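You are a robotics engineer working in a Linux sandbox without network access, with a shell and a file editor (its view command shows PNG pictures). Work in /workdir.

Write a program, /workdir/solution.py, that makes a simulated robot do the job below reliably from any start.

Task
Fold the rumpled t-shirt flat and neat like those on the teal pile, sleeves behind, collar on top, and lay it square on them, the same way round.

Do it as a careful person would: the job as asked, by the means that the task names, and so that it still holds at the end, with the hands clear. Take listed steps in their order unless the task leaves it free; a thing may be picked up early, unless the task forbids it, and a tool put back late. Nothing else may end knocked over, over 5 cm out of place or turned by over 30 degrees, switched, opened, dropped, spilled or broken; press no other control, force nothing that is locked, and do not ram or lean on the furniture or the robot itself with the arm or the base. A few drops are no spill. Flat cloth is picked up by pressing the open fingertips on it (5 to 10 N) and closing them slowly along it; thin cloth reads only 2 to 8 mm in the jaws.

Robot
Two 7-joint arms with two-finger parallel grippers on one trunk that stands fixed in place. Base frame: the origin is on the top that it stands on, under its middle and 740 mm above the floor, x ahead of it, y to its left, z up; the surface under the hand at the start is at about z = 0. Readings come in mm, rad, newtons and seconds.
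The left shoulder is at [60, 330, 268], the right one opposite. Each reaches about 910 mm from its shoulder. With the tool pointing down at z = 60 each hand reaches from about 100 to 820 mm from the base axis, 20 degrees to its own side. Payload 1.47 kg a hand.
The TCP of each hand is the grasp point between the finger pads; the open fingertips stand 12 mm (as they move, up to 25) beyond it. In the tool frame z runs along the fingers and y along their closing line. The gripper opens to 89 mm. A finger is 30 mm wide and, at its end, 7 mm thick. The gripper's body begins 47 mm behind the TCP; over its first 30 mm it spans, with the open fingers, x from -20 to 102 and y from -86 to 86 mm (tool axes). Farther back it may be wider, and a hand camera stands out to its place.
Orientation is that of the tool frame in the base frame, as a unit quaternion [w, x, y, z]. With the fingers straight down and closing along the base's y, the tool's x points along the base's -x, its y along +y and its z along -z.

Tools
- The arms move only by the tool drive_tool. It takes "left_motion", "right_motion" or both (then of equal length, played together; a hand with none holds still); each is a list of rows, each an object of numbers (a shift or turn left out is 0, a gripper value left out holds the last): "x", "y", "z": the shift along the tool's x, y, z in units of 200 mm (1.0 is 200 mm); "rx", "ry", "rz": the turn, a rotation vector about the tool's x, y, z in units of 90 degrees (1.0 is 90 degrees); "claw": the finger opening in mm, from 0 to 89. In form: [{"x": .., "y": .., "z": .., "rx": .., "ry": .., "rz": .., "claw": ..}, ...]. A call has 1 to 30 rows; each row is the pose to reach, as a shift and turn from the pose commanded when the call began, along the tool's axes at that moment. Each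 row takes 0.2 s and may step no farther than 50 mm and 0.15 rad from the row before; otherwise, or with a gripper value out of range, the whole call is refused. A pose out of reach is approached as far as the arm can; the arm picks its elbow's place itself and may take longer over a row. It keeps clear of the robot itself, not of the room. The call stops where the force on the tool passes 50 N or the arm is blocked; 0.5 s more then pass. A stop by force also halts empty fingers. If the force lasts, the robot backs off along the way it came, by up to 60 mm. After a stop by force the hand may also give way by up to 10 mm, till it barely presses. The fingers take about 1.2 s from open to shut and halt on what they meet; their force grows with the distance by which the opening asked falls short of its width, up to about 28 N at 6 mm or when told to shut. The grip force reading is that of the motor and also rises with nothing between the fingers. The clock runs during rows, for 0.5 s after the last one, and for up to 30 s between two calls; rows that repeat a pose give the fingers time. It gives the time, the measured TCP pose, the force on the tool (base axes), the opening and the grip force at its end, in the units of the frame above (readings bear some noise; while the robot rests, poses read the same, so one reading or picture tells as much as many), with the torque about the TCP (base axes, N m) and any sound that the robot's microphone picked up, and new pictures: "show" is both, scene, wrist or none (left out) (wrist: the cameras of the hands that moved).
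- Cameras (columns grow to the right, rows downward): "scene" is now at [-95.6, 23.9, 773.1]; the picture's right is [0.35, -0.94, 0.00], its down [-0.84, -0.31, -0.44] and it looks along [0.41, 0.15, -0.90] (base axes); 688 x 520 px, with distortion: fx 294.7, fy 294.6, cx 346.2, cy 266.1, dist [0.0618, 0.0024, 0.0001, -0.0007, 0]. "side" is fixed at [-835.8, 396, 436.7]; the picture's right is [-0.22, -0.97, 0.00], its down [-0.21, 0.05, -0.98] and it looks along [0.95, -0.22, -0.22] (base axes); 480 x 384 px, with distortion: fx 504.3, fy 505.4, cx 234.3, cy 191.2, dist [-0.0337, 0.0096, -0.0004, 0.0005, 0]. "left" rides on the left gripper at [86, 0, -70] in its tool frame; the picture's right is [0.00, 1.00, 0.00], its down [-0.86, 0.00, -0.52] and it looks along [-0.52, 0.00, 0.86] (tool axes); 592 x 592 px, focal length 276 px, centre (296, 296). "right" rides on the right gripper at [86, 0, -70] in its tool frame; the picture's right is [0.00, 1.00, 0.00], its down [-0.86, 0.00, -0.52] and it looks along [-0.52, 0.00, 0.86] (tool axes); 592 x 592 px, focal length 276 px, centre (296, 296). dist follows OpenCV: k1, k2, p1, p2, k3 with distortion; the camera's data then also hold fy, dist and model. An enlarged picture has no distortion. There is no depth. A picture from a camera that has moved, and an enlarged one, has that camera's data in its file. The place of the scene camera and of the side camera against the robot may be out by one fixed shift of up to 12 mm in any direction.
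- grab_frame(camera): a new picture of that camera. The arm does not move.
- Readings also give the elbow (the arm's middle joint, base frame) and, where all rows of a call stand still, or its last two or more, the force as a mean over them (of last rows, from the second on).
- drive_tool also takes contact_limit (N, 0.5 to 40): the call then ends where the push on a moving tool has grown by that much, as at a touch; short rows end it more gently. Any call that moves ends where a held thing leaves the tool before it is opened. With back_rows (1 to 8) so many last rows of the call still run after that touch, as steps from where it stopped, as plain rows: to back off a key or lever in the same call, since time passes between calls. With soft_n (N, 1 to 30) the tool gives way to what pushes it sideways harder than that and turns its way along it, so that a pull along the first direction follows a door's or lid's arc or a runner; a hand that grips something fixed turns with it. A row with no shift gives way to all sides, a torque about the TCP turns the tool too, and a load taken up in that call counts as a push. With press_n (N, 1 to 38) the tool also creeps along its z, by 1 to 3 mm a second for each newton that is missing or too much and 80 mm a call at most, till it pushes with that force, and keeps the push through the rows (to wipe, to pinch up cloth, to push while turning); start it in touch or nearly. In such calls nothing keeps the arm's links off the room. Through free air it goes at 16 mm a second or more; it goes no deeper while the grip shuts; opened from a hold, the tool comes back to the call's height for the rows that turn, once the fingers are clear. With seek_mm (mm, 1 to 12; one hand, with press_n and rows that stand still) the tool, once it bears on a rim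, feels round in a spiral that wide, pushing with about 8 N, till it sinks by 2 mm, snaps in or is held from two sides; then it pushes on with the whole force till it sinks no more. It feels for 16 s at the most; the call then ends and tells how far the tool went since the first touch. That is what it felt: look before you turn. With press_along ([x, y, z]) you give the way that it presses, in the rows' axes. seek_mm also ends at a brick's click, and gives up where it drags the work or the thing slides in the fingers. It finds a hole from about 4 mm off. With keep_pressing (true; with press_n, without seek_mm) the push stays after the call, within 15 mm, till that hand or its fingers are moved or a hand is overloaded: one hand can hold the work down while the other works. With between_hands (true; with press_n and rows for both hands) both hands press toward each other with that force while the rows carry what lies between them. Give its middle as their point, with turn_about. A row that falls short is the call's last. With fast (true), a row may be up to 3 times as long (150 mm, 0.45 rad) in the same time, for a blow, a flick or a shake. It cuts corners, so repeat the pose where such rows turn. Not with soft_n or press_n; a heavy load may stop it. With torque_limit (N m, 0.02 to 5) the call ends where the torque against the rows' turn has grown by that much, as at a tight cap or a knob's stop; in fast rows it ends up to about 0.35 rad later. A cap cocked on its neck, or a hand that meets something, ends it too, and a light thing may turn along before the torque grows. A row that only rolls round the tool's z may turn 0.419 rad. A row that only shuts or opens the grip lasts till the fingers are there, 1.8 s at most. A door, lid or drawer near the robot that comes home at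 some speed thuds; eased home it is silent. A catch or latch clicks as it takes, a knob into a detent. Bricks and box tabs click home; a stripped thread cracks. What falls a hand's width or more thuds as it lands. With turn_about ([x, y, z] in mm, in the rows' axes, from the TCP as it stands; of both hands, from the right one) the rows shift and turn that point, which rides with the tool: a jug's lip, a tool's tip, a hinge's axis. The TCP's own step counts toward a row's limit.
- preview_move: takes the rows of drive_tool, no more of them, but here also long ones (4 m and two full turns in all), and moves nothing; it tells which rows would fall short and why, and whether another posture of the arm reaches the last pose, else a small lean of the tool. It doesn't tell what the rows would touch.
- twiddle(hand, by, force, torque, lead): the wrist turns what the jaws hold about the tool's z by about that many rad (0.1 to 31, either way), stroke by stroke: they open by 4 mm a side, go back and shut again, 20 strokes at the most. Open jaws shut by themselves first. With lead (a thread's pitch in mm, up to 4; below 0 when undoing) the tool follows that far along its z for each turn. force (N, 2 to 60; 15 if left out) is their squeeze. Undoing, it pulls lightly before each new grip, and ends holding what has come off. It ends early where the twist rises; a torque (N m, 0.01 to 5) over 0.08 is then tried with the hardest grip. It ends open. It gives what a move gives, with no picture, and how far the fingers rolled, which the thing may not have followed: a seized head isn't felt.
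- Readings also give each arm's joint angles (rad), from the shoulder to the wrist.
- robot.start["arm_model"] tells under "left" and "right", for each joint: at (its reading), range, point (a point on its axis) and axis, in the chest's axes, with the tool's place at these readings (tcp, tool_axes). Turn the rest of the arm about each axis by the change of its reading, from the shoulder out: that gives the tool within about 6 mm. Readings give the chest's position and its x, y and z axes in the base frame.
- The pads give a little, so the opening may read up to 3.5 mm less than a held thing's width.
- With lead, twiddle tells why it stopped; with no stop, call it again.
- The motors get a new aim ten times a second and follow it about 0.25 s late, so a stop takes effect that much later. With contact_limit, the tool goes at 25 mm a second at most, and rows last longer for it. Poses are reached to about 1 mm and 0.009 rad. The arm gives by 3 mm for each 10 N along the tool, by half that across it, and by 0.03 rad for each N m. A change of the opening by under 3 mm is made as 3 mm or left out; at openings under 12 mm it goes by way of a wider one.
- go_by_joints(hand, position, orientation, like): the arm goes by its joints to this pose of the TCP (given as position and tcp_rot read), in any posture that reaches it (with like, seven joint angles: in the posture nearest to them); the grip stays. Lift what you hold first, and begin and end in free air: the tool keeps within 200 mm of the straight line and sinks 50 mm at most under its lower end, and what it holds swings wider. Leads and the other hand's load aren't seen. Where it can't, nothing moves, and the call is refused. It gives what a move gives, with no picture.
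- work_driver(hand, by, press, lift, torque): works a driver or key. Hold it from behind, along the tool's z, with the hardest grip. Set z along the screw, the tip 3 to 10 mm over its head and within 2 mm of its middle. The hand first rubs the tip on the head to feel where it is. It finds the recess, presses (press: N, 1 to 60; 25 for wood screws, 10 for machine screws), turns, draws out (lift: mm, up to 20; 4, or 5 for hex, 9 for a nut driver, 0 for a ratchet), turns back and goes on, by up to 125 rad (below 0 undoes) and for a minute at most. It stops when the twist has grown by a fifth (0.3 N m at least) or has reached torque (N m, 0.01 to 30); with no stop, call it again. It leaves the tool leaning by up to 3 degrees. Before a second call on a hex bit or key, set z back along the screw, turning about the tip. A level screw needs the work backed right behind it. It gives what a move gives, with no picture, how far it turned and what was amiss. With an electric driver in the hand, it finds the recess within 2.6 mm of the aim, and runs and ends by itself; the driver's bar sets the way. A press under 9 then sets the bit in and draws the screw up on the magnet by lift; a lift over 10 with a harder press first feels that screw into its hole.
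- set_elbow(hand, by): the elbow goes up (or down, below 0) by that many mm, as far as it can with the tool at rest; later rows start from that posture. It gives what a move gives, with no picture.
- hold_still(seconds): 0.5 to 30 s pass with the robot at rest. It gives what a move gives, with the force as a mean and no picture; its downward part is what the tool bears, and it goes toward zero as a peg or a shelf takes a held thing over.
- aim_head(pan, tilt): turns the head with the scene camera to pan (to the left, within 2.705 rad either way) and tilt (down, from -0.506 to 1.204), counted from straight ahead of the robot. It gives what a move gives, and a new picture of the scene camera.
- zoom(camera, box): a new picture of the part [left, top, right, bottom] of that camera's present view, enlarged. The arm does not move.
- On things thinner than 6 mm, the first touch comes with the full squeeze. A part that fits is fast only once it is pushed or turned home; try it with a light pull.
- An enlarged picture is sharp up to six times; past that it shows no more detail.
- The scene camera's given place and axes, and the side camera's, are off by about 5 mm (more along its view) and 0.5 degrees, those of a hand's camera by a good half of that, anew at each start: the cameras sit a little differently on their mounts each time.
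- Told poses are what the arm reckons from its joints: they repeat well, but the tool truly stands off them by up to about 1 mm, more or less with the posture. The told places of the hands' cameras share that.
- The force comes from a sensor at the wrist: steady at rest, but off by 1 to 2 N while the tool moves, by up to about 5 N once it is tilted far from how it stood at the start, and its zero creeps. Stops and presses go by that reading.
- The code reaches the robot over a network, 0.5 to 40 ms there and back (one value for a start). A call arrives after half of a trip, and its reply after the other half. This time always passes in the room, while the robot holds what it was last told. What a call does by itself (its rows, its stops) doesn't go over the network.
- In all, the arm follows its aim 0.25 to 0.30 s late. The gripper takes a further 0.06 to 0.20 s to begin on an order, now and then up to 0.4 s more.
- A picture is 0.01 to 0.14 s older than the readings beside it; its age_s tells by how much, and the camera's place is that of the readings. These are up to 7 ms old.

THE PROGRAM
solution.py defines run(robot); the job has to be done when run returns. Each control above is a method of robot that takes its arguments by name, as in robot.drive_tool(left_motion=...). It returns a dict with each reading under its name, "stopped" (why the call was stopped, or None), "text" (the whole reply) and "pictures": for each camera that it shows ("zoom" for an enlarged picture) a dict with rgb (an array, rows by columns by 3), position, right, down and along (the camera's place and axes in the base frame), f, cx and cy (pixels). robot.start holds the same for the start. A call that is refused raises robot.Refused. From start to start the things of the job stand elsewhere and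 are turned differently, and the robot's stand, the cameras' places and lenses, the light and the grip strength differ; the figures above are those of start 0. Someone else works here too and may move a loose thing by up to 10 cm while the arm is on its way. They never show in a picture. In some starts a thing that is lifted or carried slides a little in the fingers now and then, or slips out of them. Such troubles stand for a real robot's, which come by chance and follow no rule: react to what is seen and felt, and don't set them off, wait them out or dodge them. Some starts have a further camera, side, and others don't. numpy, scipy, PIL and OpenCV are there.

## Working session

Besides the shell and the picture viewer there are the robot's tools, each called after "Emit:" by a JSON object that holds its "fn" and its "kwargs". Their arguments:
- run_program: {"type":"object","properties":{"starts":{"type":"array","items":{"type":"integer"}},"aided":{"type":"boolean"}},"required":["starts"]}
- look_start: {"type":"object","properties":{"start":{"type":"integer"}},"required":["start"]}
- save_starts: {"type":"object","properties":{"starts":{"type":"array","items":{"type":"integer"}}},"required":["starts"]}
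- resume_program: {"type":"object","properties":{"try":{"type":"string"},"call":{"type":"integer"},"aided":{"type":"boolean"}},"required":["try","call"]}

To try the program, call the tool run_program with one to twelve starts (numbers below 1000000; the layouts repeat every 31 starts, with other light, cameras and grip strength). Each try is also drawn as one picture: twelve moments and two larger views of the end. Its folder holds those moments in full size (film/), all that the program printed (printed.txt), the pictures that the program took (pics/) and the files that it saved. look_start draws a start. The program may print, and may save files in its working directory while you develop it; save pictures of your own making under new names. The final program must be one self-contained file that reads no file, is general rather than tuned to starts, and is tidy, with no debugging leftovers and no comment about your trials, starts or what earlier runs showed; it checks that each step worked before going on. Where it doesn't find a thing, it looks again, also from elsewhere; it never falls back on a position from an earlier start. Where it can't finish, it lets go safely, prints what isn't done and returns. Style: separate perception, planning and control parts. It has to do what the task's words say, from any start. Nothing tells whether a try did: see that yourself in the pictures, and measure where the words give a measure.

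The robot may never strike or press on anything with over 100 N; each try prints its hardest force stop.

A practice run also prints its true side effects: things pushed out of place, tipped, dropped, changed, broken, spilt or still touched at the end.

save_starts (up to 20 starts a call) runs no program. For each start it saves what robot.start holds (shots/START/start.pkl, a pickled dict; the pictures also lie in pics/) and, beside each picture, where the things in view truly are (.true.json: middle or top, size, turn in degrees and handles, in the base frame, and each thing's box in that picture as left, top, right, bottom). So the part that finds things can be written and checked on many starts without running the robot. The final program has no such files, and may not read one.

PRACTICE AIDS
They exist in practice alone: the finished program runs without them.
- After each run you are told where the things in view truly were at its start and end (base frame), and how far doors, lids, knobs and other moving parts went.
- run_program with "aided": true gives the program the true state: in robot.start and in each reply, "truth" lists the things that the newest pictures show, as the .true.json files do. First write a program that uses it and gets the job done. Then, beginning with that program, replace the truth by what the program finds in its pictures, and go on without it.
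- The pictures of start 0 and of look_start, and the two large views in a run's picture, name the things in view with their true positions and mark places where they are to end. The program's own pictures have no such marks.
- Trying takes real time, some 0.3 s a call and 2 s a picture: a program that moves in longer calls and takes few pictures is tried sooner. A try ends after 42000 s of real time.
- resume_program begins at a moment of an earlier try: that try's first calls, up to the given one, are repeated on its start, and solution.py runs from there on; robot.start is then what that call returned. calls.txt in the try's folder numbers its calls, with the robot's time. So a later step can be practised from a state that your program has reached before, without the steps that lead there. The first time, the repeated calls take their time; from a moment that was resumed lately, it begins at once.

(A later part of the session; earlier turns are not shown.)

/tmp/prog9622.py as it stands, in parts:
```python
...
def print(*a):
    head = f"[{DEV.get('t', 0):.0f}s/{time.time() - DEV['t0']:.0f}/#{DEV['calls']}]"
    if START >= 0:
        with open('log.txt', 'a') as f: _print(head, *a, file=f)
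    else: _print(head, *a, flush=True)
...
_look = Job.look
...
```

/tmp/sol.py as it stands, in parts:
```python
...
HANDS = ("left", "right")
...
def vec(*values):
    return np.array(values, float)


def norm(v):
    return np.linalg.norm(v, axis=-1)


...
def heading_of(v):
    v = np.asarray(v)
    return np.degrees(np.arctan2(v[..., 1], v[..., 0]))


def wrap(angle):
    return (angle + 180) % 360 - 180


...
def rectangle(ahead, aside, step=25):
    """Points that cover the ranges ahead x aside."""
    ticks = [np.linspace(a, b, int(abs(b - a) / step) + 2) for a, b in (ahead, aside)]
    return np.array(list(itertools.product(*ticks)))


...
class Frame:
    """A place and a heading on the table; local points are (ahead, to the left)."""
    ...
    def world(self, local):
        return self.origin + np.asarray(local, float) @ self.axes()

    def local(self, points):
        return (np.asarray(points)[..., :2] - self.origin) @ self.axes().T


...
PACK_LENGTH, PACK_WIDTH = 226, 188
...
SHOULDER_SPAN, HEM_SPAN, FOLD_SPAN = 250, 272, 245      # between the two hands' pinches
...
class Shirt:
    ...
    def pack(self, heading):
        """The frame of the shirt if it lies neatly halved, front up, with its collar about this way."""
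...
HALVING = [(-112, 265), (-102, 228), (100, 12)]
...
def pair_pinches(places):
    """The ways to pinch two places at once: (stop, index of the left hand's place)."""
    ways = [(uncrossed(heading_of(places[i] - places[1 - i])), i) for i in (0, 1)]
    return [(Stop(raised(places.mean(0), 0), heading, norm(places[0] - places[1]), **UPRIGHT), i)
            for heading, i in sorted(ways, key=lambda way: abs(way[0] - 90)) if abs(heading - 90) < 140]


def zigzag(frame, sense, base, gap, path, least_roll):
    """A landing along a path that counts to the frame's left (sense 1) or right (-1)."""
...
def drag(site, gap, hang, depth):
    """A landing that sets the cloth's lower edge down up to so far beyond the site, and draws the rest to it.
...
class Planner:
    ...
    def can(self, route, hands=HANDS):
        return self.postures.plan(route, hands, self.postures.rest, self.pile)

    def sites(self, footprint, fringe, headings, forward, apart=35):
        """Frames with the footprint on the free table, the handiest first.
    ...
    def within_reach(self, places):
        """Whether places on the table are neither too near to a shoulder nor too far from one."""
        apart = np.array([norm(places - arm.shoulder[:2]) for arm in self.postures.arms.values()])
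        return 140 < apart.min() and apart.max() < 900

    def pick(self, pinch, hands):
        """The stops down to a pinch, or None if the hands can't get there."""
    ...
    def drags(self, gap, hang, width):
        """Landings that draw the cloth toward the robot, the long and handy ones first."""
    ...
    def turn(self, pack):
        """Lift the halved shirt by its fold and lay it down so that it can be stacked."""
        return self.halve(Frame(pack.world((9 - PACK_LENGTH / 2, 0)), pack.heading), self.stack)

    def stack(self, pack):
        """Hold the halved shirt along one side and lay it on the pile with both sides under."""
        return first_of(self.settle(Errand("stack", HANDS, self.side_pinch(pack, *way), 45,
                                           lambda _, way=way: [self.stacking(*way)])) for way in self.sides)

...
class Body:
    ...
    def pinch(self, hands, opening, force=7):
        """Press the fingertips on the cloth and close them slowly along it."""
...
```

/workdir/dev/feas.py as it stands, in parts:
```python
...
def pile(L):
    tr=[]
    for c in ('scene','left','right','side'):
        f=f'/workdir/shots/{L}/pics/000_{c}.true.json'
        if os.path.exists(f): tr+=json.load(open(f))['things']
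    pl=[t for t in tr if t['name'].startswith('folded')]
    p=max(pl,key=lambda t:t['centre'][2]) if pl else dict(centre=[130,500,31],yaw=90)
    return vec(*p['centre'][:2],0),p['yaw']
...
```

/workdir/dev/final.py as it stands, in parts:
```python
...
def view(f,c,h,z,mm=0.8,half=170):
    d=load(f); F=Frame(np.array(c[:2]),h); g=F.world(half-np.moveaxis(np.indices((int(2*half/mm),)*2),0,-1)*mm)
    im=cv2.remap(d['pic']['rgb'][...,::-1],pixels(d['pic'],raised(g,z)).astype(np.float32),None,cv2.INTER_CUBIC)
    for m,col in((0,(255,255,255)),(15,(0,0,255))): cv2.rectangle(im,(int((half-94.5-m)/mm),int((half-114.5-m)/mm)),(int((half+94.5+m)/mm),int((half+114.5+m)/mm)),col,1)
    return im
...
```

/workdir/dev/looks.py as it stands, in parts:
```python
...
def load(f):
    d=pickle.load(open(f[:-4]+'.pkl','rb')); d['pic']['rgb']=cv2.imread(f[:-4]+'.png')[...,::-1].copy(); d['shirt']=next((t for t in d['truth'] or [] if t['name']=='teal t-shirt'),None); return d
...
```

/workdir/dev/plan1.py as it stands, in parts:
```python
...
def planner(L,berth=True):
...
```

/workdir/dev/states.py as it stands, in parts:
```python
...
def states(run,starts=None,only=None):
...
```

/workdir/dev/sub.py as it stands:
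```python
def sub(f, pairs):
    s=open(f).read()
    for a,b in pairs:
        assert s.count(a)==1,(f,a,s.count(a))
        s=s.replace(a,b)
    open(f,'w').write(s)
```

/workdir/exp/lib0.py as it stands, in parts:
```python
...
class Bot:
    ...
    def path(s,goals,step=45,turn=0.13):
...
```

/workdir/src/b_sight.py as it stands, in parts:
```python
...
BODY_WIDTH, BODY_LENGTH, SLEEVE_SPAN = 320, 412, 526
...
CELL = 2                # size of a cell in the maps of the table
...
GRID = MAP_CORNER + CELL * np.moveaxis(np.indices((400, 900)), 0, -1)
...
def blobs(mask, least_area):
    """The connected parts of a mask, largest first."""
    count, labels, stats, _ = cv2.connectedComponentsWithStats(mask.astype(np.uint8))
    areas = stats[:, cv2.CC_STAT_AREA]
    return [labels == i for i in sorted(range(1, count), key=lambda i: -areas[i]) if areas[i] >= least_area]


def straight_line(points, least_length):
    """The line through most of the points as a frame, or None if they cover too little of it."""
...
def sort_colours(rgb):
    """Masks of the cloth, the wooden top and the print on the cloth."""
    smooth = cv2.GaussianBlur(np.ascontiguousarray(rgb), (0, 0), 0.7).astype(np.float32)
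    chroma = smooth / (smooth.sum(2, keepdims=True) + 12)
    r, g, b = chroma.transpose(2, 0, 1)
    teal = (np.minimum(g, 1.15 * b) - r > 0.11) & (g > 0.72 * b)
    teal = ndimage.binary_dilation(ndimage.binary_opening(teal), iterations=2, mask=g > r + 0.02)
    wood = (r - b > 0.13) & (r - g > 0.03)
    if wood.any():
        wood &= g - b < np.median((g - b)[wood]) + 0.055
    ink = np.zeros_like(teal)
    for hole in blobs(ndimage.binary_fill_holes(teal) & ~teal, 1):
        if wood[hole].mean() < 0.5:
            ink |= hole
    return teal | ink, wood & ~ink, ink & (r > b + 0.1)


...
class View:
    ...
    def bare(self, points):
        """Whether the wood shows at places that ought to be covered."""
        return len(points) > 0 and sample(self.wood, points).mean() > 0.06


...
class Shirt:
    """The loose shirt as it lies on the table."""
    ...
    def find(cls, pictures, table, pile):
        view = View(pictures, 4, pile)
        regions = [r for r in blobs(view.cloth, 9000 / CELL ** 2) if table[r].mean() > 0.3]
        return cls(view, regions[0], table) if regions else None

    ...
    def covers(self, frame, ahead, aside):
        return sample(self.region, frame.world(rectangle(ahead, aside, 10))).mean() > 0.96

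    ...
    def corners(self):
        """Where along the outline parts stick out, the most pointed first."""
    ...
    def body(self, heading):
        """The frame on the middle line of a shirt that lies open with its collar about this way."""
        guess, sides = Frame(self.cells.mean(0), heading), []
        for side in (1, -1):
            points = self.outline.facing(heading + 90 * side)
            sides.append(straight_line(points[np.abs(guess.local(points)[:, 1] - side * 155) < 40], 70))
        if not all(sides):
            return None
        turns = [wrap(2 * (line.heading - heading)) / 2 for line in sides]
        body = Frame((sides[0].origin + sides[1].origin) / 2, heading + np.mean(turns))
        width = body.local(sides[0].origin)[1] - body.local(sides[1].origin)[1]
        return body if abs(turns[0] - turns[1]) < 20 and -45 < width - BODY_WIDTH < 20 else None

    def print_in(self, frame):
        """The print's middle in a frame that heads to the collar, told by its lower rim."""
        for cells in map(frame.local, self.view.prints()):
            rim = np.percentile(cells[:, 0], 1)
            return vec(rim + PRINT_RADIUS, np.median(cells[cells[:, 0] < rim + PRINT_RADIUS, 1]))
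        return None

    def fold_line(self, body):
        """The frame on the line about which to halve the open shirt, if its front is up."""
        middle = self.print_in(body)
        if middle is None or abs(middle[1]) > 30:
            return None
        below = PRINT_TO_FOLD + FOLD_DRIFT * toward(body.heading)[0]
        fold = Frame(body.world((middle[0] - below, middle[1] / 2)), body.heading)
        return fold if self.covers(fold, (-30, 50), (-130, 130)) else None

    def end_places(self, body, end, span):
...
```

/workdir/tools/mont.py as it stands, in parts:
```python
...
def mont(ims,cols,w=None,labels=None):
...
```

View /workdir/view/a.png

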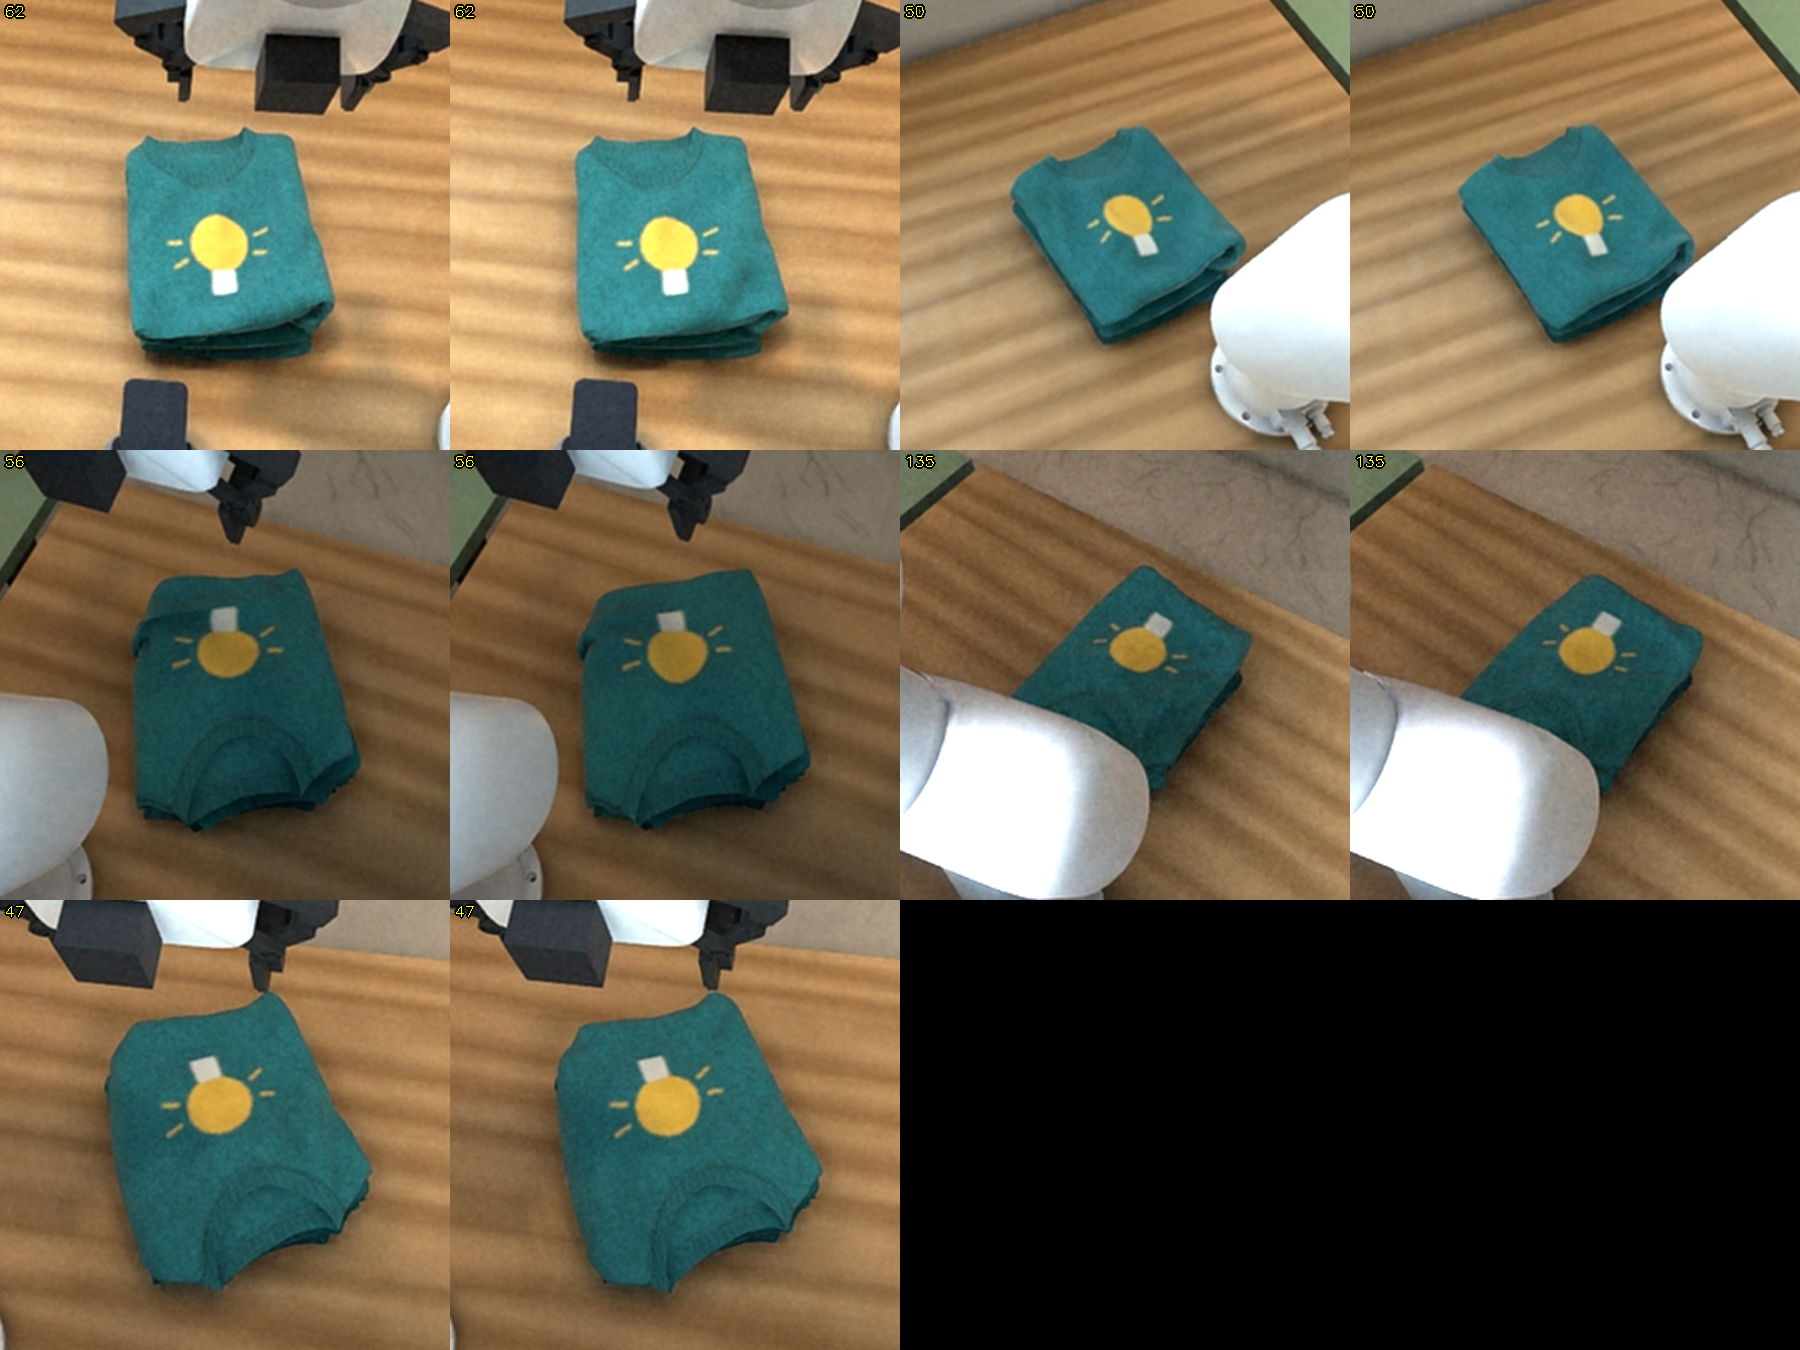

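View /workdir/runs/016_start56/film.png

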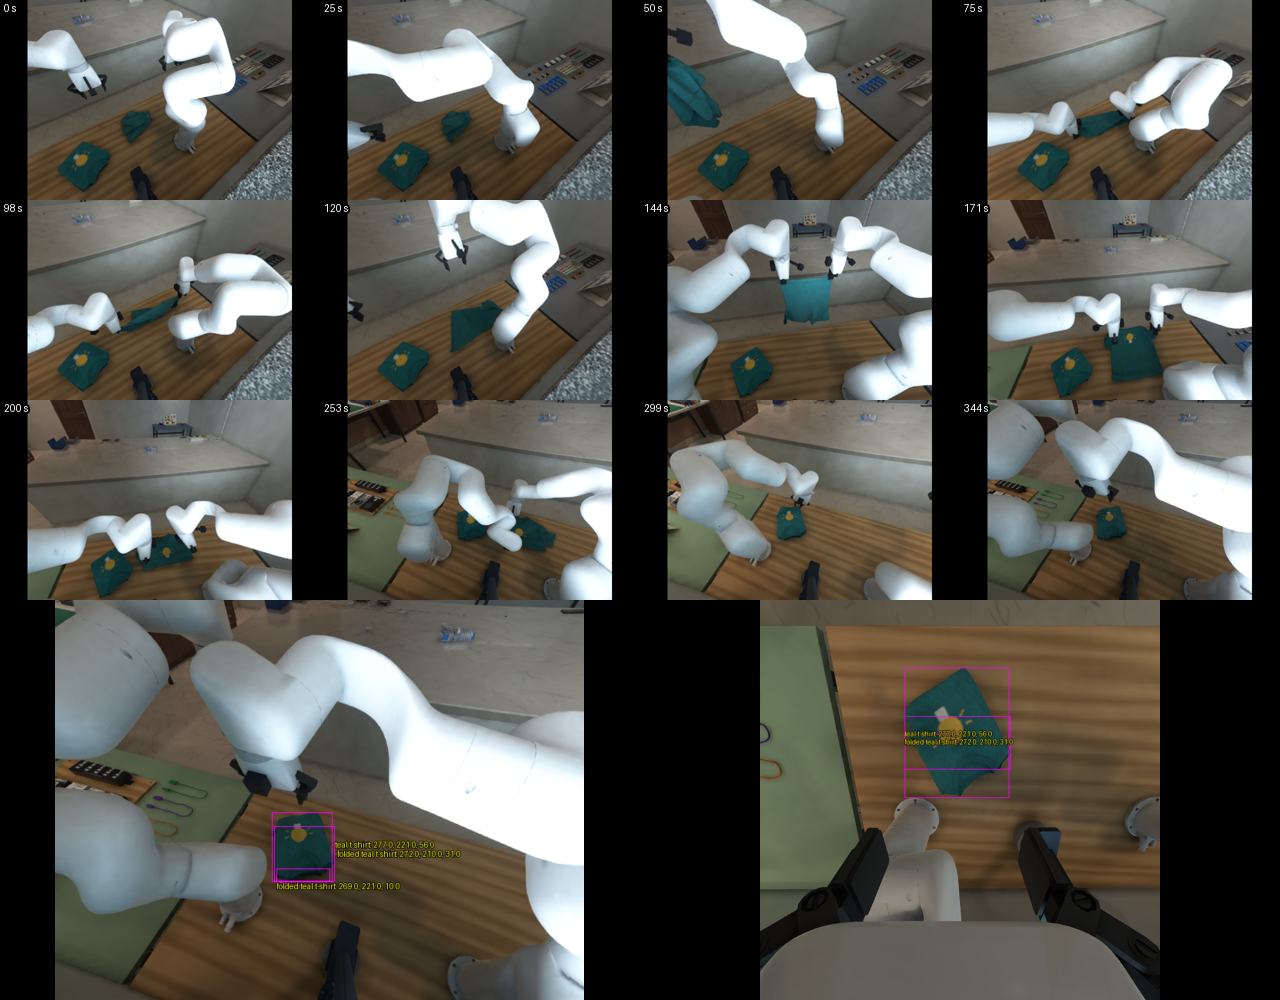

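```bash
cd /workdir; cat > dev/hemreach.py <<'E'
import sys; sys.path.insert(0,'/workdir/dev'); from plan1 import *
for L in map(int,sys.argv[1:]):
    P=planner(L)
    if not P.sides: continue
    l=next(P.drags(473,300,543),None); site=Frame(l[2].centre[:2],l[2].heading); print(L,P.pile.origin.round(),site.origin.round(),site.heading)
    for x in (254,216,178):
        if x>site.origin[0]+5: continue
        S=Frame(vec(x,site.origin[1]),site.heading); out=[]
        for name,pts in (('hem',[(92,-197),(208,33)]),('sh',[(25,-218),(210,-50)])):
            for s in (-P.open_side,P.open_side):
                pl=S.world(np.array(pts)*(s,1)); out.append(f"{name}{'out' if s==P.open_side else 'in'} {int(any(P.pick(p,HANDS) for p,_ in pair_pinches(pl)))}")
        print('    ',x,*out,'drag',bool(P.can(drag(S,500,300,285))),flush=True)
E
(timeout 560 python dev/hemreach.py 0 1 7 26 2 3 6 8 > /tmp/c0.txt &  timeout 560 python dev/hemreach.py 19 14 15 23 25 16 4 20 > /tmp/c1.txt; wait); cat /tmp/c0.txt /tmp/c1.txt
```

```text
0 [239. -53.] [254. 363.] 90
     254 hemin 1 hemout 0 shin 1 shout 0 drag True
     216 hemin 1 hemout 0 shin 1 shout 0 drag True
     178 hemin 1 hemout 0 shin 1 shout 0 drag True
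1 [ 290. -231.] [254. 186.] 90
     254 hemin 1 hemout 1 shin 1 shout 1 drag True
     216 hemin 1 hemout 1 shin 1 shout 1 drag True
     178 hemin 1 hemout 0 shin 1 shout 1 drag True
7 [ 268. -238.] [254. 206.] 90
     254 hemin 1 hemout 0 shin 1 shout 1 drag True
     216 hemin 1 hemout 1 shin 1 shout 1 drag True
     178 hemin 1 hemout 0 shin 1 shout 1 drag True
26 [ 242. -106.] [254. 304.] 90
     254 hemin 1 hemout 0 shin 1 shout 0 drag True
     216 hemin 1 hemout 0 shin 1 shout 0 drag True
     178 hemin 1 hemout 0 shin 1 shout 1 drag True
2 [318. 348.] [235. -69.] 90
     216 hemin 1 hemout 1 shin 1 shout 1 drag True
     178 hemin 1 hemout 0 shin 1 shout 1 drag True
3 [270. 149.] [ 197. -285.] 90
     178 hemin 1 hemout 0 shin 1 shout 1 drag True
6 [206. 101.] [ 197. -343.] 90
     178 hemin 1 hemout 0 shin 1 shout 0 drag True
8 [229.  81.] [ 235. -363.] 90
     216 hemin 1 hemout 0 shin 1 shout 0 drag True
     178 hemin 1 hemout 0 shin 1 shout 0 drag True
19 [ 275. -250.] [254. 167.] 90
     254 hemin 1 hemout 1 shin 1 shout 1 drag True
     216 hemin 1 hemout 1 shin 1 shout 1 drag True
     178 hemin 1 hemout 0 shin 1 shout 1 drag True
14 [226.  59.] [ 197. -383.] 90
     178 hemin 1 hemout 0 shin 1 shout 0 drag True
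15 [229.  46.] [ 235. -383.] 90
     216 hemin 1 hemout 0 shin 1 shout 0 drag True
     178 hemin 1 hemout 0 shin 1 shout 0 drag True
23 [226.  33.] [ 235. -383.] 90
     216 hemin 1 hemout 0 shin 1 shout 0 drag True
     178 hemin 1 hemout 0 shin 1 shout 0 drag True
25 [272. 210.] [ 235. -245.] 90
     216 hemin 1 hemout 0 shin 1 shout 1 drag True
     178 hemin 1 hemout 0 shin 1 shout 1 drag True
16 [259. 118.] [ 235. -343.] 90
     216 hemin 1 hemout 0 shin 1 shout 0 drag True
     178 hemin 1 hemout 0 shin 1 shout 0 drag True
4 [285. 296.] [ 197. -128.] 90
     178 hemin 1 hemout 0 shin 1 shout 1 drag True
20 pushes [({'left': 0}, True, True), ({'left': 0}, True, True), ({'left': 0}, True, True), ({'left': 0}, True, True)] [('right', 1)]
20 [280. 390.] [178. -10.] 90
     178 hemin 1 hemout 1 shin 1 shout 1 drag True
```

```bash
cd /workdir; cat > /tmp/t4.py <<'E'
import sys; sys.path.insert(0,'/workdir/dev'); from plan1 import *
L=int(sys.argv[1]); P=planner(L)
def pickable(pack):
    fold=Frame(pack.world((9 - PACK_LENGTH / 2, 0)), pack.heading)
    return ''.join(('N' if lp else 'H')*bool(P.pick(p,HANDS)) for p,lp in pair_pinches(fold.world([(0, FOLD_SPAN / 2), (0, -FOLD_SPAN / 2)])))
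for h in (-45,-60,-75,-90,45,60,75,90):
    body = rectangle((-125, 125), (-105, 105)); whole = np.r_[rectangle((-160, 160), (-112, 112)), rectangle((-200, 200), (-50, 50))]
    S=[s for s in P.sites(body, whole, [h+90], 330, 25) if P.within_reach(s.world(body))][:14]
    print(h,[(s.origin.round().astype(int).tolist(), int(bool(P.can(zigzag(s,1,0,260,HALVING,0)))), pickable(Frame(s.origin,h))) for s in S],flush=True)
E
(timeout 560 python /tmp/t4.py 4 > /tmp/c0.txt &  timeout 560 python /tmp/t4.py 14 > /tmp/c1.txt; wait); cat /tmp/c0.txt /tmp/c1.txt
```

```text
-45 [([273, -69], 1, 'HN'), ([273, -108], 1, 'HN'), ([254, -88], 1, 'HN'), ([273, -147], 1, 'HN'), ([254, -128], 1, 'HN'), ([235, -108], 1, 'HN')]
-60 [([273, -108], 1, 'HN'), ([254, -88], 0, ''), ([273, -147], 1, 'HN'), ([254, -128], 1, 'HN')]
-75 [([292, -147], 1, 'HN'), ([292, -108], 1, 'HN')]
-90 [([311, -128], 1, 'HN'), ([292, -108], 1, 'HN')]
45 [([273, -167], 1, 'HN')]
60 [([273, -167], 0, 'H')]
75 []
90 [([311, -128], 1, 'HN'), ([292, -108], 1, 'HN')]
-45 []
-60 []
-75 []
-90 []
45 []
60 []
75 []
90 []
```

```bash
cd /workdir; cat > /tmp/t4.py <<'E'
import sys; sys.path.insert(0,'/workdir/dev'); from plan1 import *
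P=planner(4)
def show(e): return e and (round(e.pinch.heading), e.collar, e.landing[0].centre[:2].round().tolist(), e.landing[0].heading)
for o,h in eval(sys.argv[1]):
    t=time.time(); print(o,h,show(P.turn(Frame(vec(*o),h))),'stack',bool(P.stack(Frame(vec(*o),h))),round(time.time()-t),flush=True)
E
(timeout 560 python /tmp/t4.py "[((268,-60),-49),((273,-69),-45),((273,-69),-49),((268,-60),-45),((273,-108),-45),((273,-108),-50),((273,-108),-40),((273,-108),-60),((268,-100),-65),((278,-115),-55)]" > /tmp/c0.txt &  timeout 560 python /tmp/t4.py "[((292,-147),-75),((287,-140),-80),((297,-155),-70),((311,-128),-90),((305,-120),-95),((315,-135),-85),((311,-128),90),((273,-167),45)]" > /tmp/c1.txt; wait); cat /tmp/c0.txt /tmp/c1.txt
```

```text
(268, -60) -49 None stack False 1
(273, -69) -45 (225, 1, [218.0, -49.0], np.int64(90)) stack False 81
(273, -69) -49 (221, 1, [218.0, -49.0], np.int64(90)) stack False 2
(268, -60) -45 (225, 1, [218.0, -49.0], np.int64(90)) stack False 2
(273, -108) -45 (225, 1, [218.0, -49.0], np.int64(90)) stack False 2
(273, -108) -50 (220, 1, [218.0, -49.0], np.int64(90)) stack False 3
(273, -108) -40 None stack False 1
(273, -108) -60 (210, 1, [218.0, -49.0], np.int64(90)) stack True 2
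(268, -100) -65 None stack True 1
(278, -115) -55 (215, 1, [218.0, -49.0], np.int64(90)) stack False 3
(292, -147) -75 (195, 1, [218.0, -49.0], np.int64(90)) stack True 82
(287, -140) -80 (190, 1, [218.0, -49.0], np.int64(90)) stack True 2
(297, -155) -70 (200, 1, [218.0, -49.0], np.int64(90)) stack True 2
(311, -128) -90 (180, 1, [218.0, -49.0], np.int64(90)) stack True 2
(305, -120) -95 (175, 1, [218.0, -49.0], np.int64(90)) stack True 2
(315, -135) -85 (185, 1, [218.0, -49.0], np.int64(90)) stack True 2
(311, -128) 90 (0, 1, [218.0, -49.0], np.int64(90)) stack False 2
(273, -167) 45 (-45, 1, [218.0, -49.0], np.int64(90)) stack False 2
```

```bash
cd /workdir; cat > /tmp/t5.py <<'E'
import sys; sys.path.insert(0,'/workdir/dev'); from plan1 import *
body = rectangle((-125, 125), (-105, 105)); whole = np.r_[rectangle((-160, 160), (-112, 112)), rectangle((-200, 200), (-50, 50))]
for L,c in eval(sys.argv[1]):
    P=planner(L)
    for h in range(0,181,15):
        t=time.time(); S=[s for s in P.sites(body, whole, [h], 330, 30) if P.within_reach(s.world(body))][:12]; out=[]
        for s in S:
            r='-' if not P.stack(Frame(s.origin,h+90*c)) else 'L' if not P.can(zigzag(s,-c,0,260,HALVING,0)) else 'OK%d'%sum(bool(P.stack(Frame(s.origin,h+90*c+d))) for d in (-6,6))
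            out.append(f"{s.origin[0]:.0f},{s.origin[1]:.0f}:{r}")
        print(L,c,h,*out,f"{time.time()-t:.0f}s",flush=True)
E
(timeout 570 python /tmp/t5.py "[(4,-1),(11,-1),(23,-1)]" > /tmp/c0.txt &  timeout 570 python /tmp/t5.py "[(20,-1),(14,-1),(5,-1),(8,-1)]" > /tmp/c1.txt; wait); cat /tmp/c0.txt /tmp/c1.txt
```

```text
4 -1 0 311,-128:OK2 2s
4 -1 15 292,-147:OK2 292,-108:OK2 5s
4 -1 30 273,-108:OK1 273,-147:OK1 6s
4 -1 45 273,-69:- 273,-108:- 235,-88:- 273,-147:- 6s
4 -1 60 292,-49:- 292,-88:- 254,-69:- 292,-128:- 254,-29:- 254,-108:- 216,-88:- 11s
4 -1 75 311,-49:- 311,-88:- 273,-49:- 311,-128:- 273,-88:- 235,-49:- 235,-88:- 311,-363:- 10s
4 -1 90 330,-49:- 330,-88:- 292,-49:- 330,-128:- 292,-88:- 254,-29:- 330,-167:- 292,-128:- 254,-69:- 330,-206:- 330,-245:- 330,-285:- 18s
4 -1 105 311,-49:- 311,-88:- 273,-29:- 311,-128:- 311,-167:- 273,-69:- 311,-206:- 311,-245:- 311,-285:- 10s
4 -1 120 292,-29:- 292,-147:- 292,-186:- 292,-226:- 4s
4 -1 135 273,-167:- 1s
4 -1 150 273,-167:- 0s
4 -1 165 0s
4 -1 180 311,-128:- 0s
11 pushes [({'left': 0}, True, True), ({'left': 0}, True, True), ({'left': 0}, True, True), ({'left': 0}, True, True)] [('right', 1)]
11 -1 0 349,10:OK2 349,-29:OK2 349,49:OK2 349,-69:OK2 330,108:OK2 330,-108:OK2 368,88:OK2 330,-147:OK2 368,-108:OK2 368,128:OK2 330,-186:OK2 368,-147:OK2 26s
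11 -1 15 349,-10:OK2 330,-49:OK2 349,29:OK2 349,69:OK2 330,-88:OK2 330,108:OK2 330,-128:OK2 330,-167:OK2 292,-147:OK2 330,-206:OK2 292,-108:OK2 349,-245:OK2 23s
11 -1 30 330,10:OK2 330,-69:OK2 330,-29:OK2 330,-108:OK2 330,49:OK2 330,88:OK2 330,-147:OK1 292,-88:OK2 292,-128:OK1 330,-186:OK1 254,-108:OK1 330,-226:OK1 21s
11 -1 45 330,-10:OK1 330,-49:- 330,29:OK2 330,-88:- 292,-49:- 330,69:OK2 330,-128:- 292,-88:- 330,-167:- 292,-128:- 254,-88:- 330,-206:- 10s
11 -1 60 330,10:- 330,-29:- 292,-10:- 330,49:- 330,-69:- 292,-49:- 330,-108:- 292,29:- 292,-88:- 330,-147:- 254,-69:- 292,-128:- 5s
11 -1 75 330,10:- 330,-29:- 292,10:- 330,-69:- 330,49:- 292,-29:- 292,49:- 330,-108:- 292,-69:- 330,-147:- 292,-108:- 254,-10:- 5s
11 -1 90 330,10:- 330,-29:- 292,10:- 368,10:- 330,49:- 330,-69:- 292,-29:- 368,-29:- 292,49:- 330,-108:- 292,-69:- 368,-69:- 5s
11 -1 105 330,10:- 330,-29:- 292,10:- 330,-69:- 330,49:- 292,-29:- 292,49:- 330,-108:- 292,-69:- 330,-147:- 254,10:- 254,49:- 4s
11 -1 120 330,10:- 330,-29:- 330,49:- 292,10:- 330,-69:- 292,49:- 330,-108:- 292,-29:- 330,-147:- 254,49:- 330,-186:- 292,-147:- 4s
11 -1 135 330,10:- 330,49:- 330,-29:- 330,-88:- 292,49:- 330,-128:- 330,-167:- 330,-206:- 292,88:- 254,69:- 292,-186:- 330,-245:- 4s
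11 -1 150 330,-10:- 330,69:- 330,29:- 330,-49:- 330,-108:- 330,-147:- 292,88:- 330,-186:- 292,-147:- 254,88:- 1s
11 -1 165 349,10:- 330,49:- 349,-29:- 349,-69:- 330,88:- 330,-108:- 330,-147:- 330,128:- 330,-186:- 292,128:- 349,-265:- 1s
11 -1 180 349,10:- 349,-29:- 349,49:- 349,-69:- 330,108:- 330,-108:- 368,88:- 330,-147:- 368,-108:- 368,128:- 330,-186:- 368,-147:- 1s
23 -1 0 330,-226:- 368,-226:OK2 349,-265:OK2 349,285:L 349,-304:OK2 349,-343:- 17s
23 -1 15 330,-226:OK0 349,-265:OK1 349,-304:OK2 349,-343:OK2 349,-383:OK0 19s
23 -1 30 330,-226:- 330,-265:- 2s
23 -1 45 0s
23 -1 60 0s
23 -1 75 330,-324:- 349,-285:L 2s
23 -1 90 330,-304:- 330,-343:- 368,-304:- 368,-343:- 3s
23 -1 105 330,-324:- 330,-363:- 1s
23 -1 120 330,-304:- 0s
23 -1 135 0s
23 -1 150 0s
23 -1 165 349,-285:- 330,265:OK1 349,-324:L 3s
23 -1 180 330,-226:- 368,-226:OK2 349,-265:L 349,285:OK0 349,-304:L 349,-343:L 6s
20 pushes [({'left': 0}, True, True), ({'left': 0}, True, True), ({'left': 0}, True, True), ({'left': 0}, True, True)] [('right', 1)]
20 -1 0 0s
20 -1 15 0s
20 -1 30 0s
20 -1 45 235,-88:- 0s
20 -1 60 235,-88:- 1s
20 -1 75 254,-10:- 254,-49:- 254,-88:- 254,29:- 2s
20 -1 90 292,10:- 292,-29:- 292,49:- 292,-69:- 254,10:- 292,-108:- 254,-29:- 254,49:- 254,-69:- 5s
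20 -1 105 254,10:- 254,49:- 254,-29:- 1s
20 -1 120 235,69:- 1s
20 -1 135 0s
20 -1 150 0s
20 -1 165 0s
20 -1 180 0s
14 -1 0 0s
14 -1 15 0s
14 -1 30 0s
14 -1 45 0s
14 -1 60 0s
14 -1 75 311,-363:- 1s
14 -1 90 330,-324:- 330,-363:- 2s
14 -1 105 0s
14 -1 120 0s
14 -1 135 0s
14 -1 150 0s
14 -1 165 0s
14 -1 180 0s
5 -1 0 311,-128:OK2 3s
5 -1 15 292,-147:OK2 3s
5 -1 30 273,-147:OK1 2s
5 -1 45 0s
5 -1 60 0s
5 -1 75 311,-343:- 0s
5 -1 90 330,-226:L 330,-265:- 330,-304:- 330,-343:- 4s
5 -1 105 311,-226:- 311,-265:- 311,-304:- 2s
5 -1 120 292,-206:- 1s
5 -1 135 0s
5 -1 150 273,-167:- 0s
5 -1 165 0s
5 -1 180 311,-128:- 0s
8 -1 0 330,-206:OK0 368,-206:OK2 349,-245:OK2 349,-285:OK1 349,-324:OK1 349,-363:- 20s
8 -1 15 330,-206:OK2 349,-167:OK2 349,-245:OK2 349,-285:OK2 349,-324:OK2 349,-363:OK2 23s
8 -1 30 330,-206:OK2 330,-245:- 6s
8 -1 45 330,-226:- 1s
8 -1 60 0s
8 -1 75 330,-285:- 330,-324:- 3s
8 -1 90 330,-304:- 387,-265:- 330,-343:- 368,-304:- 368,-343:- 5s
8 -1 105 330,-304:- 330,-265:- 330,-343:- 2s
8 -1 120 330,-285:- 0s
8 -1 135 0s
8 -1 150 0s
8 -1 165 349,-265:OK2 349,-304:L 349,-343:L 4s
8 -1 180 330,-206:OK2 368,-206:OK2 349,-245:L 349,-285:L 349,-324:L 349,-363:L 7s
```

```bash
cd /workdir; cp -r src old/src_v7b; cat dev/sub.py; cat > /tmp/e.py <<'E'
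import sys; sys.path.insert(0,'/workdir/dev'); from sub import sub
sub('/workdir/src/b_sight.py',[
('''    wood = (r - b > 0.13) & (r - g > 0.03)
    if wood.any():
        wood &= g - b < np.median((g - b)[wood]) + 0.055
    ink = np.zeros_like(teal)
    for hole in blobs(ndimage.binary_fill_holes(teal) & ~teal, 1):
        if wood[hole].mean() < 0.5:
            ink |= hole
    return teal | ink, wood & ~ink, ink & (r > b + 0.1)
''','''    warm = (r - b > 0.13) & (r - g > 0.03)
    yellow = g - b > (np.median((g - b)[warm]) + 0.055 if warm.any() else 0.2)
    wood = warm & ~yellow
    nooks = cv2.morphologyEx(teal.astype(np.uint8), cv2.MORPH_CLOSE, np.ones((45, 45))) > 0
    cloth = teal | ndimage.binary_dilation(ndimage.binary_opening(nooks & yellow & ~teal, iterations=3))
    for hole in blobs(ndimage.binary_fill_holes(cloth) & ~cloth, 1):
        if wood[hole].mean() < 0.5:
            cloth |= hole
    return cloth, wood & ~cloth, cloth & ~teal & (r > b + 0.1)
'''),
('''        """The frame on the middle line of a shirt that lies open with its collar about this way."""
''','''        """The frame on the middle line of a shirt that lies open along this heading.

        It heads to the end at which sleeves stand out; if none do, the heading is kept.
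        """
'''),
('''        return body if abs(turns[0] - turns[1]) < 20 and -45 < width - BODY_WIDTH < 20 else None
''','''        if abs(turns[0] - turns[1]) > 20 or not -45 < width - BODY_WIDTH < 20:
            return None
        cells = body.local(self.cells)
        sleeves = cells[np.abs(cells[:, 1]) > BODY_WIDTH / 2 + 18, 0] - np.median(cells[:, 0])
        reverse = len(sleeves) > 1500 / CELL ** 2 and np.median(sleeves) < -40
        return Frame(body.origin, body.heading + 180 * reverse)
''')])
E
python /tmp/e.py; cat > /tmp/b.py <<'E'
import sys; sys.path.insert(0,'/workdir/dev'); from states import *
for run in sys.argv[1:]:
  for n,last,sh,t,d in states(run,only=['lay']):
    if d.get('heading') is None or not t['own_corners']: continue
    true=heading_of(np.array(t['neck'][:2])-np.mean(t['own_corners'][:2],0)[:2]); out=[]
    for h in (d['heading'],d['heading']+180):
        b=sh.body(h); out.append(b and 'ok' * int(abs(wrap(b.heading-true))<90) or b and 'WRONG')
    b=sh.body(d['heading']); p=b and sh.print_in(b); f=b and sh.fold_line(b)
    print(run,n,'belief',abs(wrap(d['heading']-true))<90,out,None if p is None else p.round(),f and f.origin.round(), f and f.local(np.array(t['neck'])).round())
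E
python /tmp/b.py 016 013
```

```text
def sub(f, pairs):
    s=open(f).read()
    for a,b in pairs:
        assert s.count(a)==1,(f,a,s.count(a))
        s=s.replace(a,b)
    open(f,'w').write(s)
016 34/012 belief True [None, None] None None None
016 34/017 belief True ['ok', 'ok'] None None None
016 34/020 belief True ['ok', 'ok'] [165.   4.] [ 352. -192.] [103.  -1.]
016 34/023 belief True ['ok', 'ok'] [176.  -6.] [ 230. -185.] [-42.   5.]
016 34/026 belief True ['ok', 'WRONG'] [167.   3.] [ 358. -199.] [100.  -6.]
016 34/029 belief True ['ok', 'ok'] [173.   1.] [ 234. -187.] [-42.  19.]
016 35/009 belief True ['ok', 'ok'] [158.   3.] [344. -49.] [114. -11.]
016 35/011 belief True ['ok', 'ok'] [181.   6.] [220. -35.] [-44.  -2.]
016 35/013 belief True ['ok', 'WRONG'] [168.  -6.] [336. -23.] [126.  -0.]
016 35/015 belief True ['ok', 'ok'] None None None
016 35/017 belief True ['ok', 'WRONG'] [162.  -7.] [342. -22.] [118.   2.]
016 35/021 belief True ['ok', 'WRONG'] None None None
016 35/023 belief True ['ok', 'WRONG'] [165.   7.] [333. -30.] [140.  19.]
016 37/014 belief False ['WRONG', 'ok'] None None None
016 37/017 belief False ['WRONG', 'ok'] None None None
016 37/020 belief False ['ok', 'ok'] None None None
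016 37/023 belief False ['WRONG', 'ok'] None None None
016 37/026 belief False ['ok', 'ok'] None None None
016 45/010 belief True ['ok', 'ok'] [155.   6.] [ 351. -312.] [114. -10.]
016 45/012 belief True ['ok', 'ok'] None None None
016 45/015 belief True ['ok', 'WRONG'] [159.   4.] [ 342. -304.] [118.  -1.]
016 45/017 belief True ['ok', 'ok'] None None None
016 45/020 belief True ['ok', 'WRONG'] [170.  -2.] [ 344. -303.] [114.  -5.]
016 47/009 belief True ['ok', 'ok'] [173.   8.] [ 338. -241.] [185. -12.]
016 50/011 belief True ['ok', 'WRONG'] None None None
016 50/013 belief True ['ok', 'ok'] [127.  -1.] [293.  91.] [210.  -9.]
016 51/017 belief True ['ok', 'WRONG'] None None None
016 51/020 belief True [None, None] None None None
016 51/031 belief True [None, None] None None None
016 56/009 belief True ['ok', 'ok'] [151.   3.] [ 334. -174.] [182. -11.]
016 57/017 belief True [None, None] None None None
016 61/010 belief True ['ok', 'ok'] [185.  14.] [348.  23.] [167.  16.]
016 61/040 belief True ['ok', 'WRONG'] None None None
016 61/041 belief True ['ok', 'WRONG'] None None None
016 61/043 belief True ['ok', 'WRONG'] [ 76. -12.] [343.  33.] [132.  26.]
016 62/014 belief True [None, None] None None None
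016 135/013 belief True ['ok', 'WRONG'] None None None
013 32/010 belief True ['ok', 'ok'] None None None
013 32/012 belief True ['ok', 'ok'] [143.   6.] [292. 106.] [81. 14.]
013 40/008 belief True [None, None] None None None
013 40/010 belief True ['ok', 'ok'] [161.   2.] [ 348. -259.] [160.   1.]
013 40/043 belief False [None, None] None None None
013 46/011 belief True ['ok', 'WRONG'] [172.   7.] [ 334. -316.] [191.  -8.]
013 56/010 belief True [None, None] None None None
013 60/009 belief True ['ok', 'ok'] [157.  10.] [ 326. -208.] [199.   2.]
013 92/010 belief False [None, None] None None None
013 92/012 belief True [None, None] None None None
013 92/014 belief True ['ok', 'WRONG'] [134. -20.] [318.  32.] [ 94. -40.]
013 92/051 belief False [None, None] None None None
013 92/053 belief True ['ok', 'WRONG'] [133.  37.] None None
013 92/055 belief True ['ok', 'WRONG'] None None None
013 92/057 belief True ['ok', 'ok'] [147.   9.] [316.  -3.] [186.  -7.]
013 135/012 belief True ['ok', 'ok'] [165.  -0.] [349.  -7.] [168. -12.]
013 135/050 belief False [None, None] None None None
013 137/012 belief True ['ok', 'WRONG'] None None None
013 157/009 belief True [None, None] None None None
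013 157/011 belief True [None, None] None None None
013 157/013 belief True ['ok', 'WRONG'] [163.   4.] [349.  12.] [163.  -8.]
013 157/054 belief True ['ok', 'WRONG'] [-12.  33.] None None
013 157/056 belief True [None, None] None None None
013 157/058 belief False [None, None] None None None
```

```bash
cd /workdir; cat > /tmp/b.py <<'E'
import sys; sys.path.insert(0,'/workdir/dev'); from states import *
for run in sys.argv[1:]:
  for n,last,sh,t,d in states(run,only=['lay']):
    if not t['own_corners']: continue
    true=heading_of(np.array(t['neck'][:2])-np.mean(t['own_corners'][:2],0)[:2]); b=sh.body(0)
    if not b: continue
    if abs(wrap(b.heading-true))>90: b=Frame(b.origin,b.heading+180)
    c=b.local(sh.cells); out=[]
    for m in (10,18):
        s=c[np.abs(c[:,1])>160+m,0]-np.median(c[:,0]); out.append((round(len(s)*4/100),len(s) and round(np.median(s))))
    print(run,n,round(wrap(true)),out)
E
python /tmp/b.py 016 013 012 011 2>&1 | awk '{printf "%-52s", $0; if (NR%3==0) print ""}'
```

```text
016 34/017 173 [(50, 76), (38, 76)]                 016 34/020 -4 [(30, 131), (18, 135)]                016 34/023 -169 [(50, 83), (38, 84)]                
016 34/026 -5 [(17, 133), (8, 137)]                 016 34/029 -163 [(48, 74), (33, 74)]                016 35/009 -6 [(70, 111), (55, 113)]                
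016 35/011 -178 [(49, 89), (38, 88)]                016 35/013 -1 [(20, 136), (8, 140)]                 016 35/015 -180 [(31, 105), (20, 105)]              
016 35/017 2 [(14, 127), (4, 125)]                  016 35/021 -169 [(23, 101), (13, 103)]              016 35/023 1 [(21, 134), (14, 140)]                 
016 37/014 139 [(9, 130), (5, 129)]                 016 37/017 4 [(18, 55), (8, 52)]                    016 37/020 178 [(45, 71), (34, 71)]                 
016 37/023 0 [(16, 74), (9, 76)]                    016 37/026 -165 [(47, 71), (34, 71)]                016 45/010 -5 [(34, 110), (25, 111)]                
016 45/012 -179 [(34, 99), (23, 99)]                016 45/015 -3 [(11, 131), (2, 138)]                 016 45/017 -178 [(32, 102), (19, 102)]              
016 45/020 -5 [(23, 137), (10, 142)]                016 47/009 -3 [(79, 106), (61, 107)]                016 50/011 180 [(19, 100), (8, 95)]                 
016 50/013 15 [(23, 93), (17, 96)]                  016 51/017 -8 [(6, 104), (4, 104)]                  016 56/009 -6 [(42, 74), (27, 71)]                  
016 61/010 4 [(60, 115), (44, 122)]                 016 61/040 4 [(1, 72), (0, 0)]                      016 61/041 5 [(0, 0), (0, 0)]                       
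016 61/043 -166 [(16, 123), (11, 125)]              016 135/013 0 [(11, 109), (3, 115)]                 013 32/010 1 [(36, 96), (21, 100)]                  
013 32/012 -158 [(73, 99), (57, 100)]               013 40/010 -4 [(33, 95), (21, 97)]                  013 46/011 -4 [(20, 110), (12, 108)]                
013 60/009 -2 [(30, 66), (15, 54)]                  013 92/014 164 [(28, 108), (14, 110)]               013 92/053 -161 [(21, 111), (15, 113)]              
013 92/055 -19 [(17, 79), (10, 80)]                 013 92/057 -178 [(50, 88), (36, 86)]                013 135/012 -11 [(58, 91), (42, 90)]                
013 137/012 -4 [(10, 112), (7, 112)]                013 157/013 1 [(3, 134), (0, 141)]                  013 157/054 54 [(0, 0), (0, 0)]                     
011 1/018 1 [(47, 80), (32, 81)]                    011 1/020 174 [(64, 88), (45, 88)]                  011 3/023 -179 [(74, 77), (54, 77)]                 
011 7/013 -179 [(25, 91), (17, 89)]                 011 7/015 -177 [(26, 86), (18, 84)]                 011 22/020 -2 [(32, 78), (14, 76)]                  
011 22/022 167 [(48, 92), (36, 91)]                 011 22/025 3 [(12, 68), (5, 68)]                    011 26/015 -152 [(1, 147), (0, 0)]                  
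011 29/022 -1 [(46, 86), (33, 88)]                  
```

```bash
cd /workdir; cat > /tmp/e.py <<'E'
import sys; sys.path.insert(0,'/workdir/dev'); from sub import sub
sub('/workdir/src/b_sight.py',[
('BODY_WIDTH / 2 + 18, 0]','BODY_WIDTH / 2 + 10, 0]'),('len(sleeves) > 1500 /','len(sleeves) > 600 /'),
('''        return fold if self.covers(fold, (-30, 50), (-130, 130)) else None
''','''        chest = fold.world(rectangle((50, 145), (-90, 90), 10))
        return fold if self.covers(fold, (-30, 50), (-130, 130)) and not self.view.bare(chest) else None
''')])
E
python /tmp/e.py; cat > /tmp/v.py <<'E'
import sys; sys.path.insert(0,'/workdir/dev'); from states import *
ims=[];lab=[]
for f in ('135/012','135/013','37/007','37/008','34/020','35/009','45/010','51/017'):
    s,n=f.split('/'); d=load(f'/workdir/runs/016_start{s}/{n}_look.png'); im=d['pic']['rgb'][...,::-1].copy()
    c,w,i=sort_colours(d['pic']['rgb'])
    for m,col in ((c,(255,255,255)),(i,(0,0,255))): cv2.drawContours(im,cv2.findContours(m.astype(np.uint8),cv2.RETR_LIST,cv2.CHAIN_APPROX_NONE)[0],-1,col,1)
    ims.append(im); lab.append(f)
cv2.imwrite('/workdir/view/a.png',mont(ims,4,480,lab))
ps=[load(f'/workdir/runs/016_start37/{n}_look.png') for n in ('007','008')]
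sh=Shirt.find([p['pic'] for p in ps],np.ones(GRID.shape[:2],bool),Frame(*ps[0]['pile']))
e=sh.outline.points; print([e[i].round() for i in sh.corners()], ps[0]['shirt']['own_corners'])
edge=e
for a, b in itertools.permutations(sh.corners(), 2):
    length = norm(edge[a] - edge[b])
    if not 205 < length < BODY_WIDTH + 10: continue
    way = 1 if (b - a) % len(edge) < len(edge) / 2 else -1
    run = edge[(a + way * np.arange(way * (b - a) % len(edge))) % len(edge)]
    back = edge[(a - way * np.arange(5, 90)) % len(edge)]
    line = straight_line(run[norm(run - edge[a]) < 0.66 * length], 0.45 * length)
    side = straight_line(back, 120)
    print(e[a].round(),e[b].round(),round(length),line and round(line.heading),side and round(side.heading))
    if line and side:
        dents = line.local(run[8:])[:, 1] * np.sign(line.local(side.origin)[1]); print('   ',abs(wrap(2 * (line.heading - side.heading) - 180)) / 2,dents.min(),dents.max())
E
python /tmp/v.py
```

```text
[array([ 164., -556.]), array([ 170., -121.]), array([ 349., -518.]), array([ 416., -256.])] [[187.0, -139.0, 2.0], [408.0, -255.0, 2.0], [321.0, -512.0, 1.0], [277.0, -327.0, 1.0]]
[ 170. -121.] [ 416. -256.] 281 -16 -96
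    10.252294112648258 -1.9117158981770095 67.80992077940515
[ 349. -518.] [ 416. -256.] 271 None -171
[ 416. -256.] [ 170. -121.] 281 141 -123
    6.07076274307434 -4.1123689814489195 49.441958260496804
[ 416. -256.] [ 349. -518.] 271 -123 141
    5.701020139255206 -74.40252368414899 16.21387030718374
```

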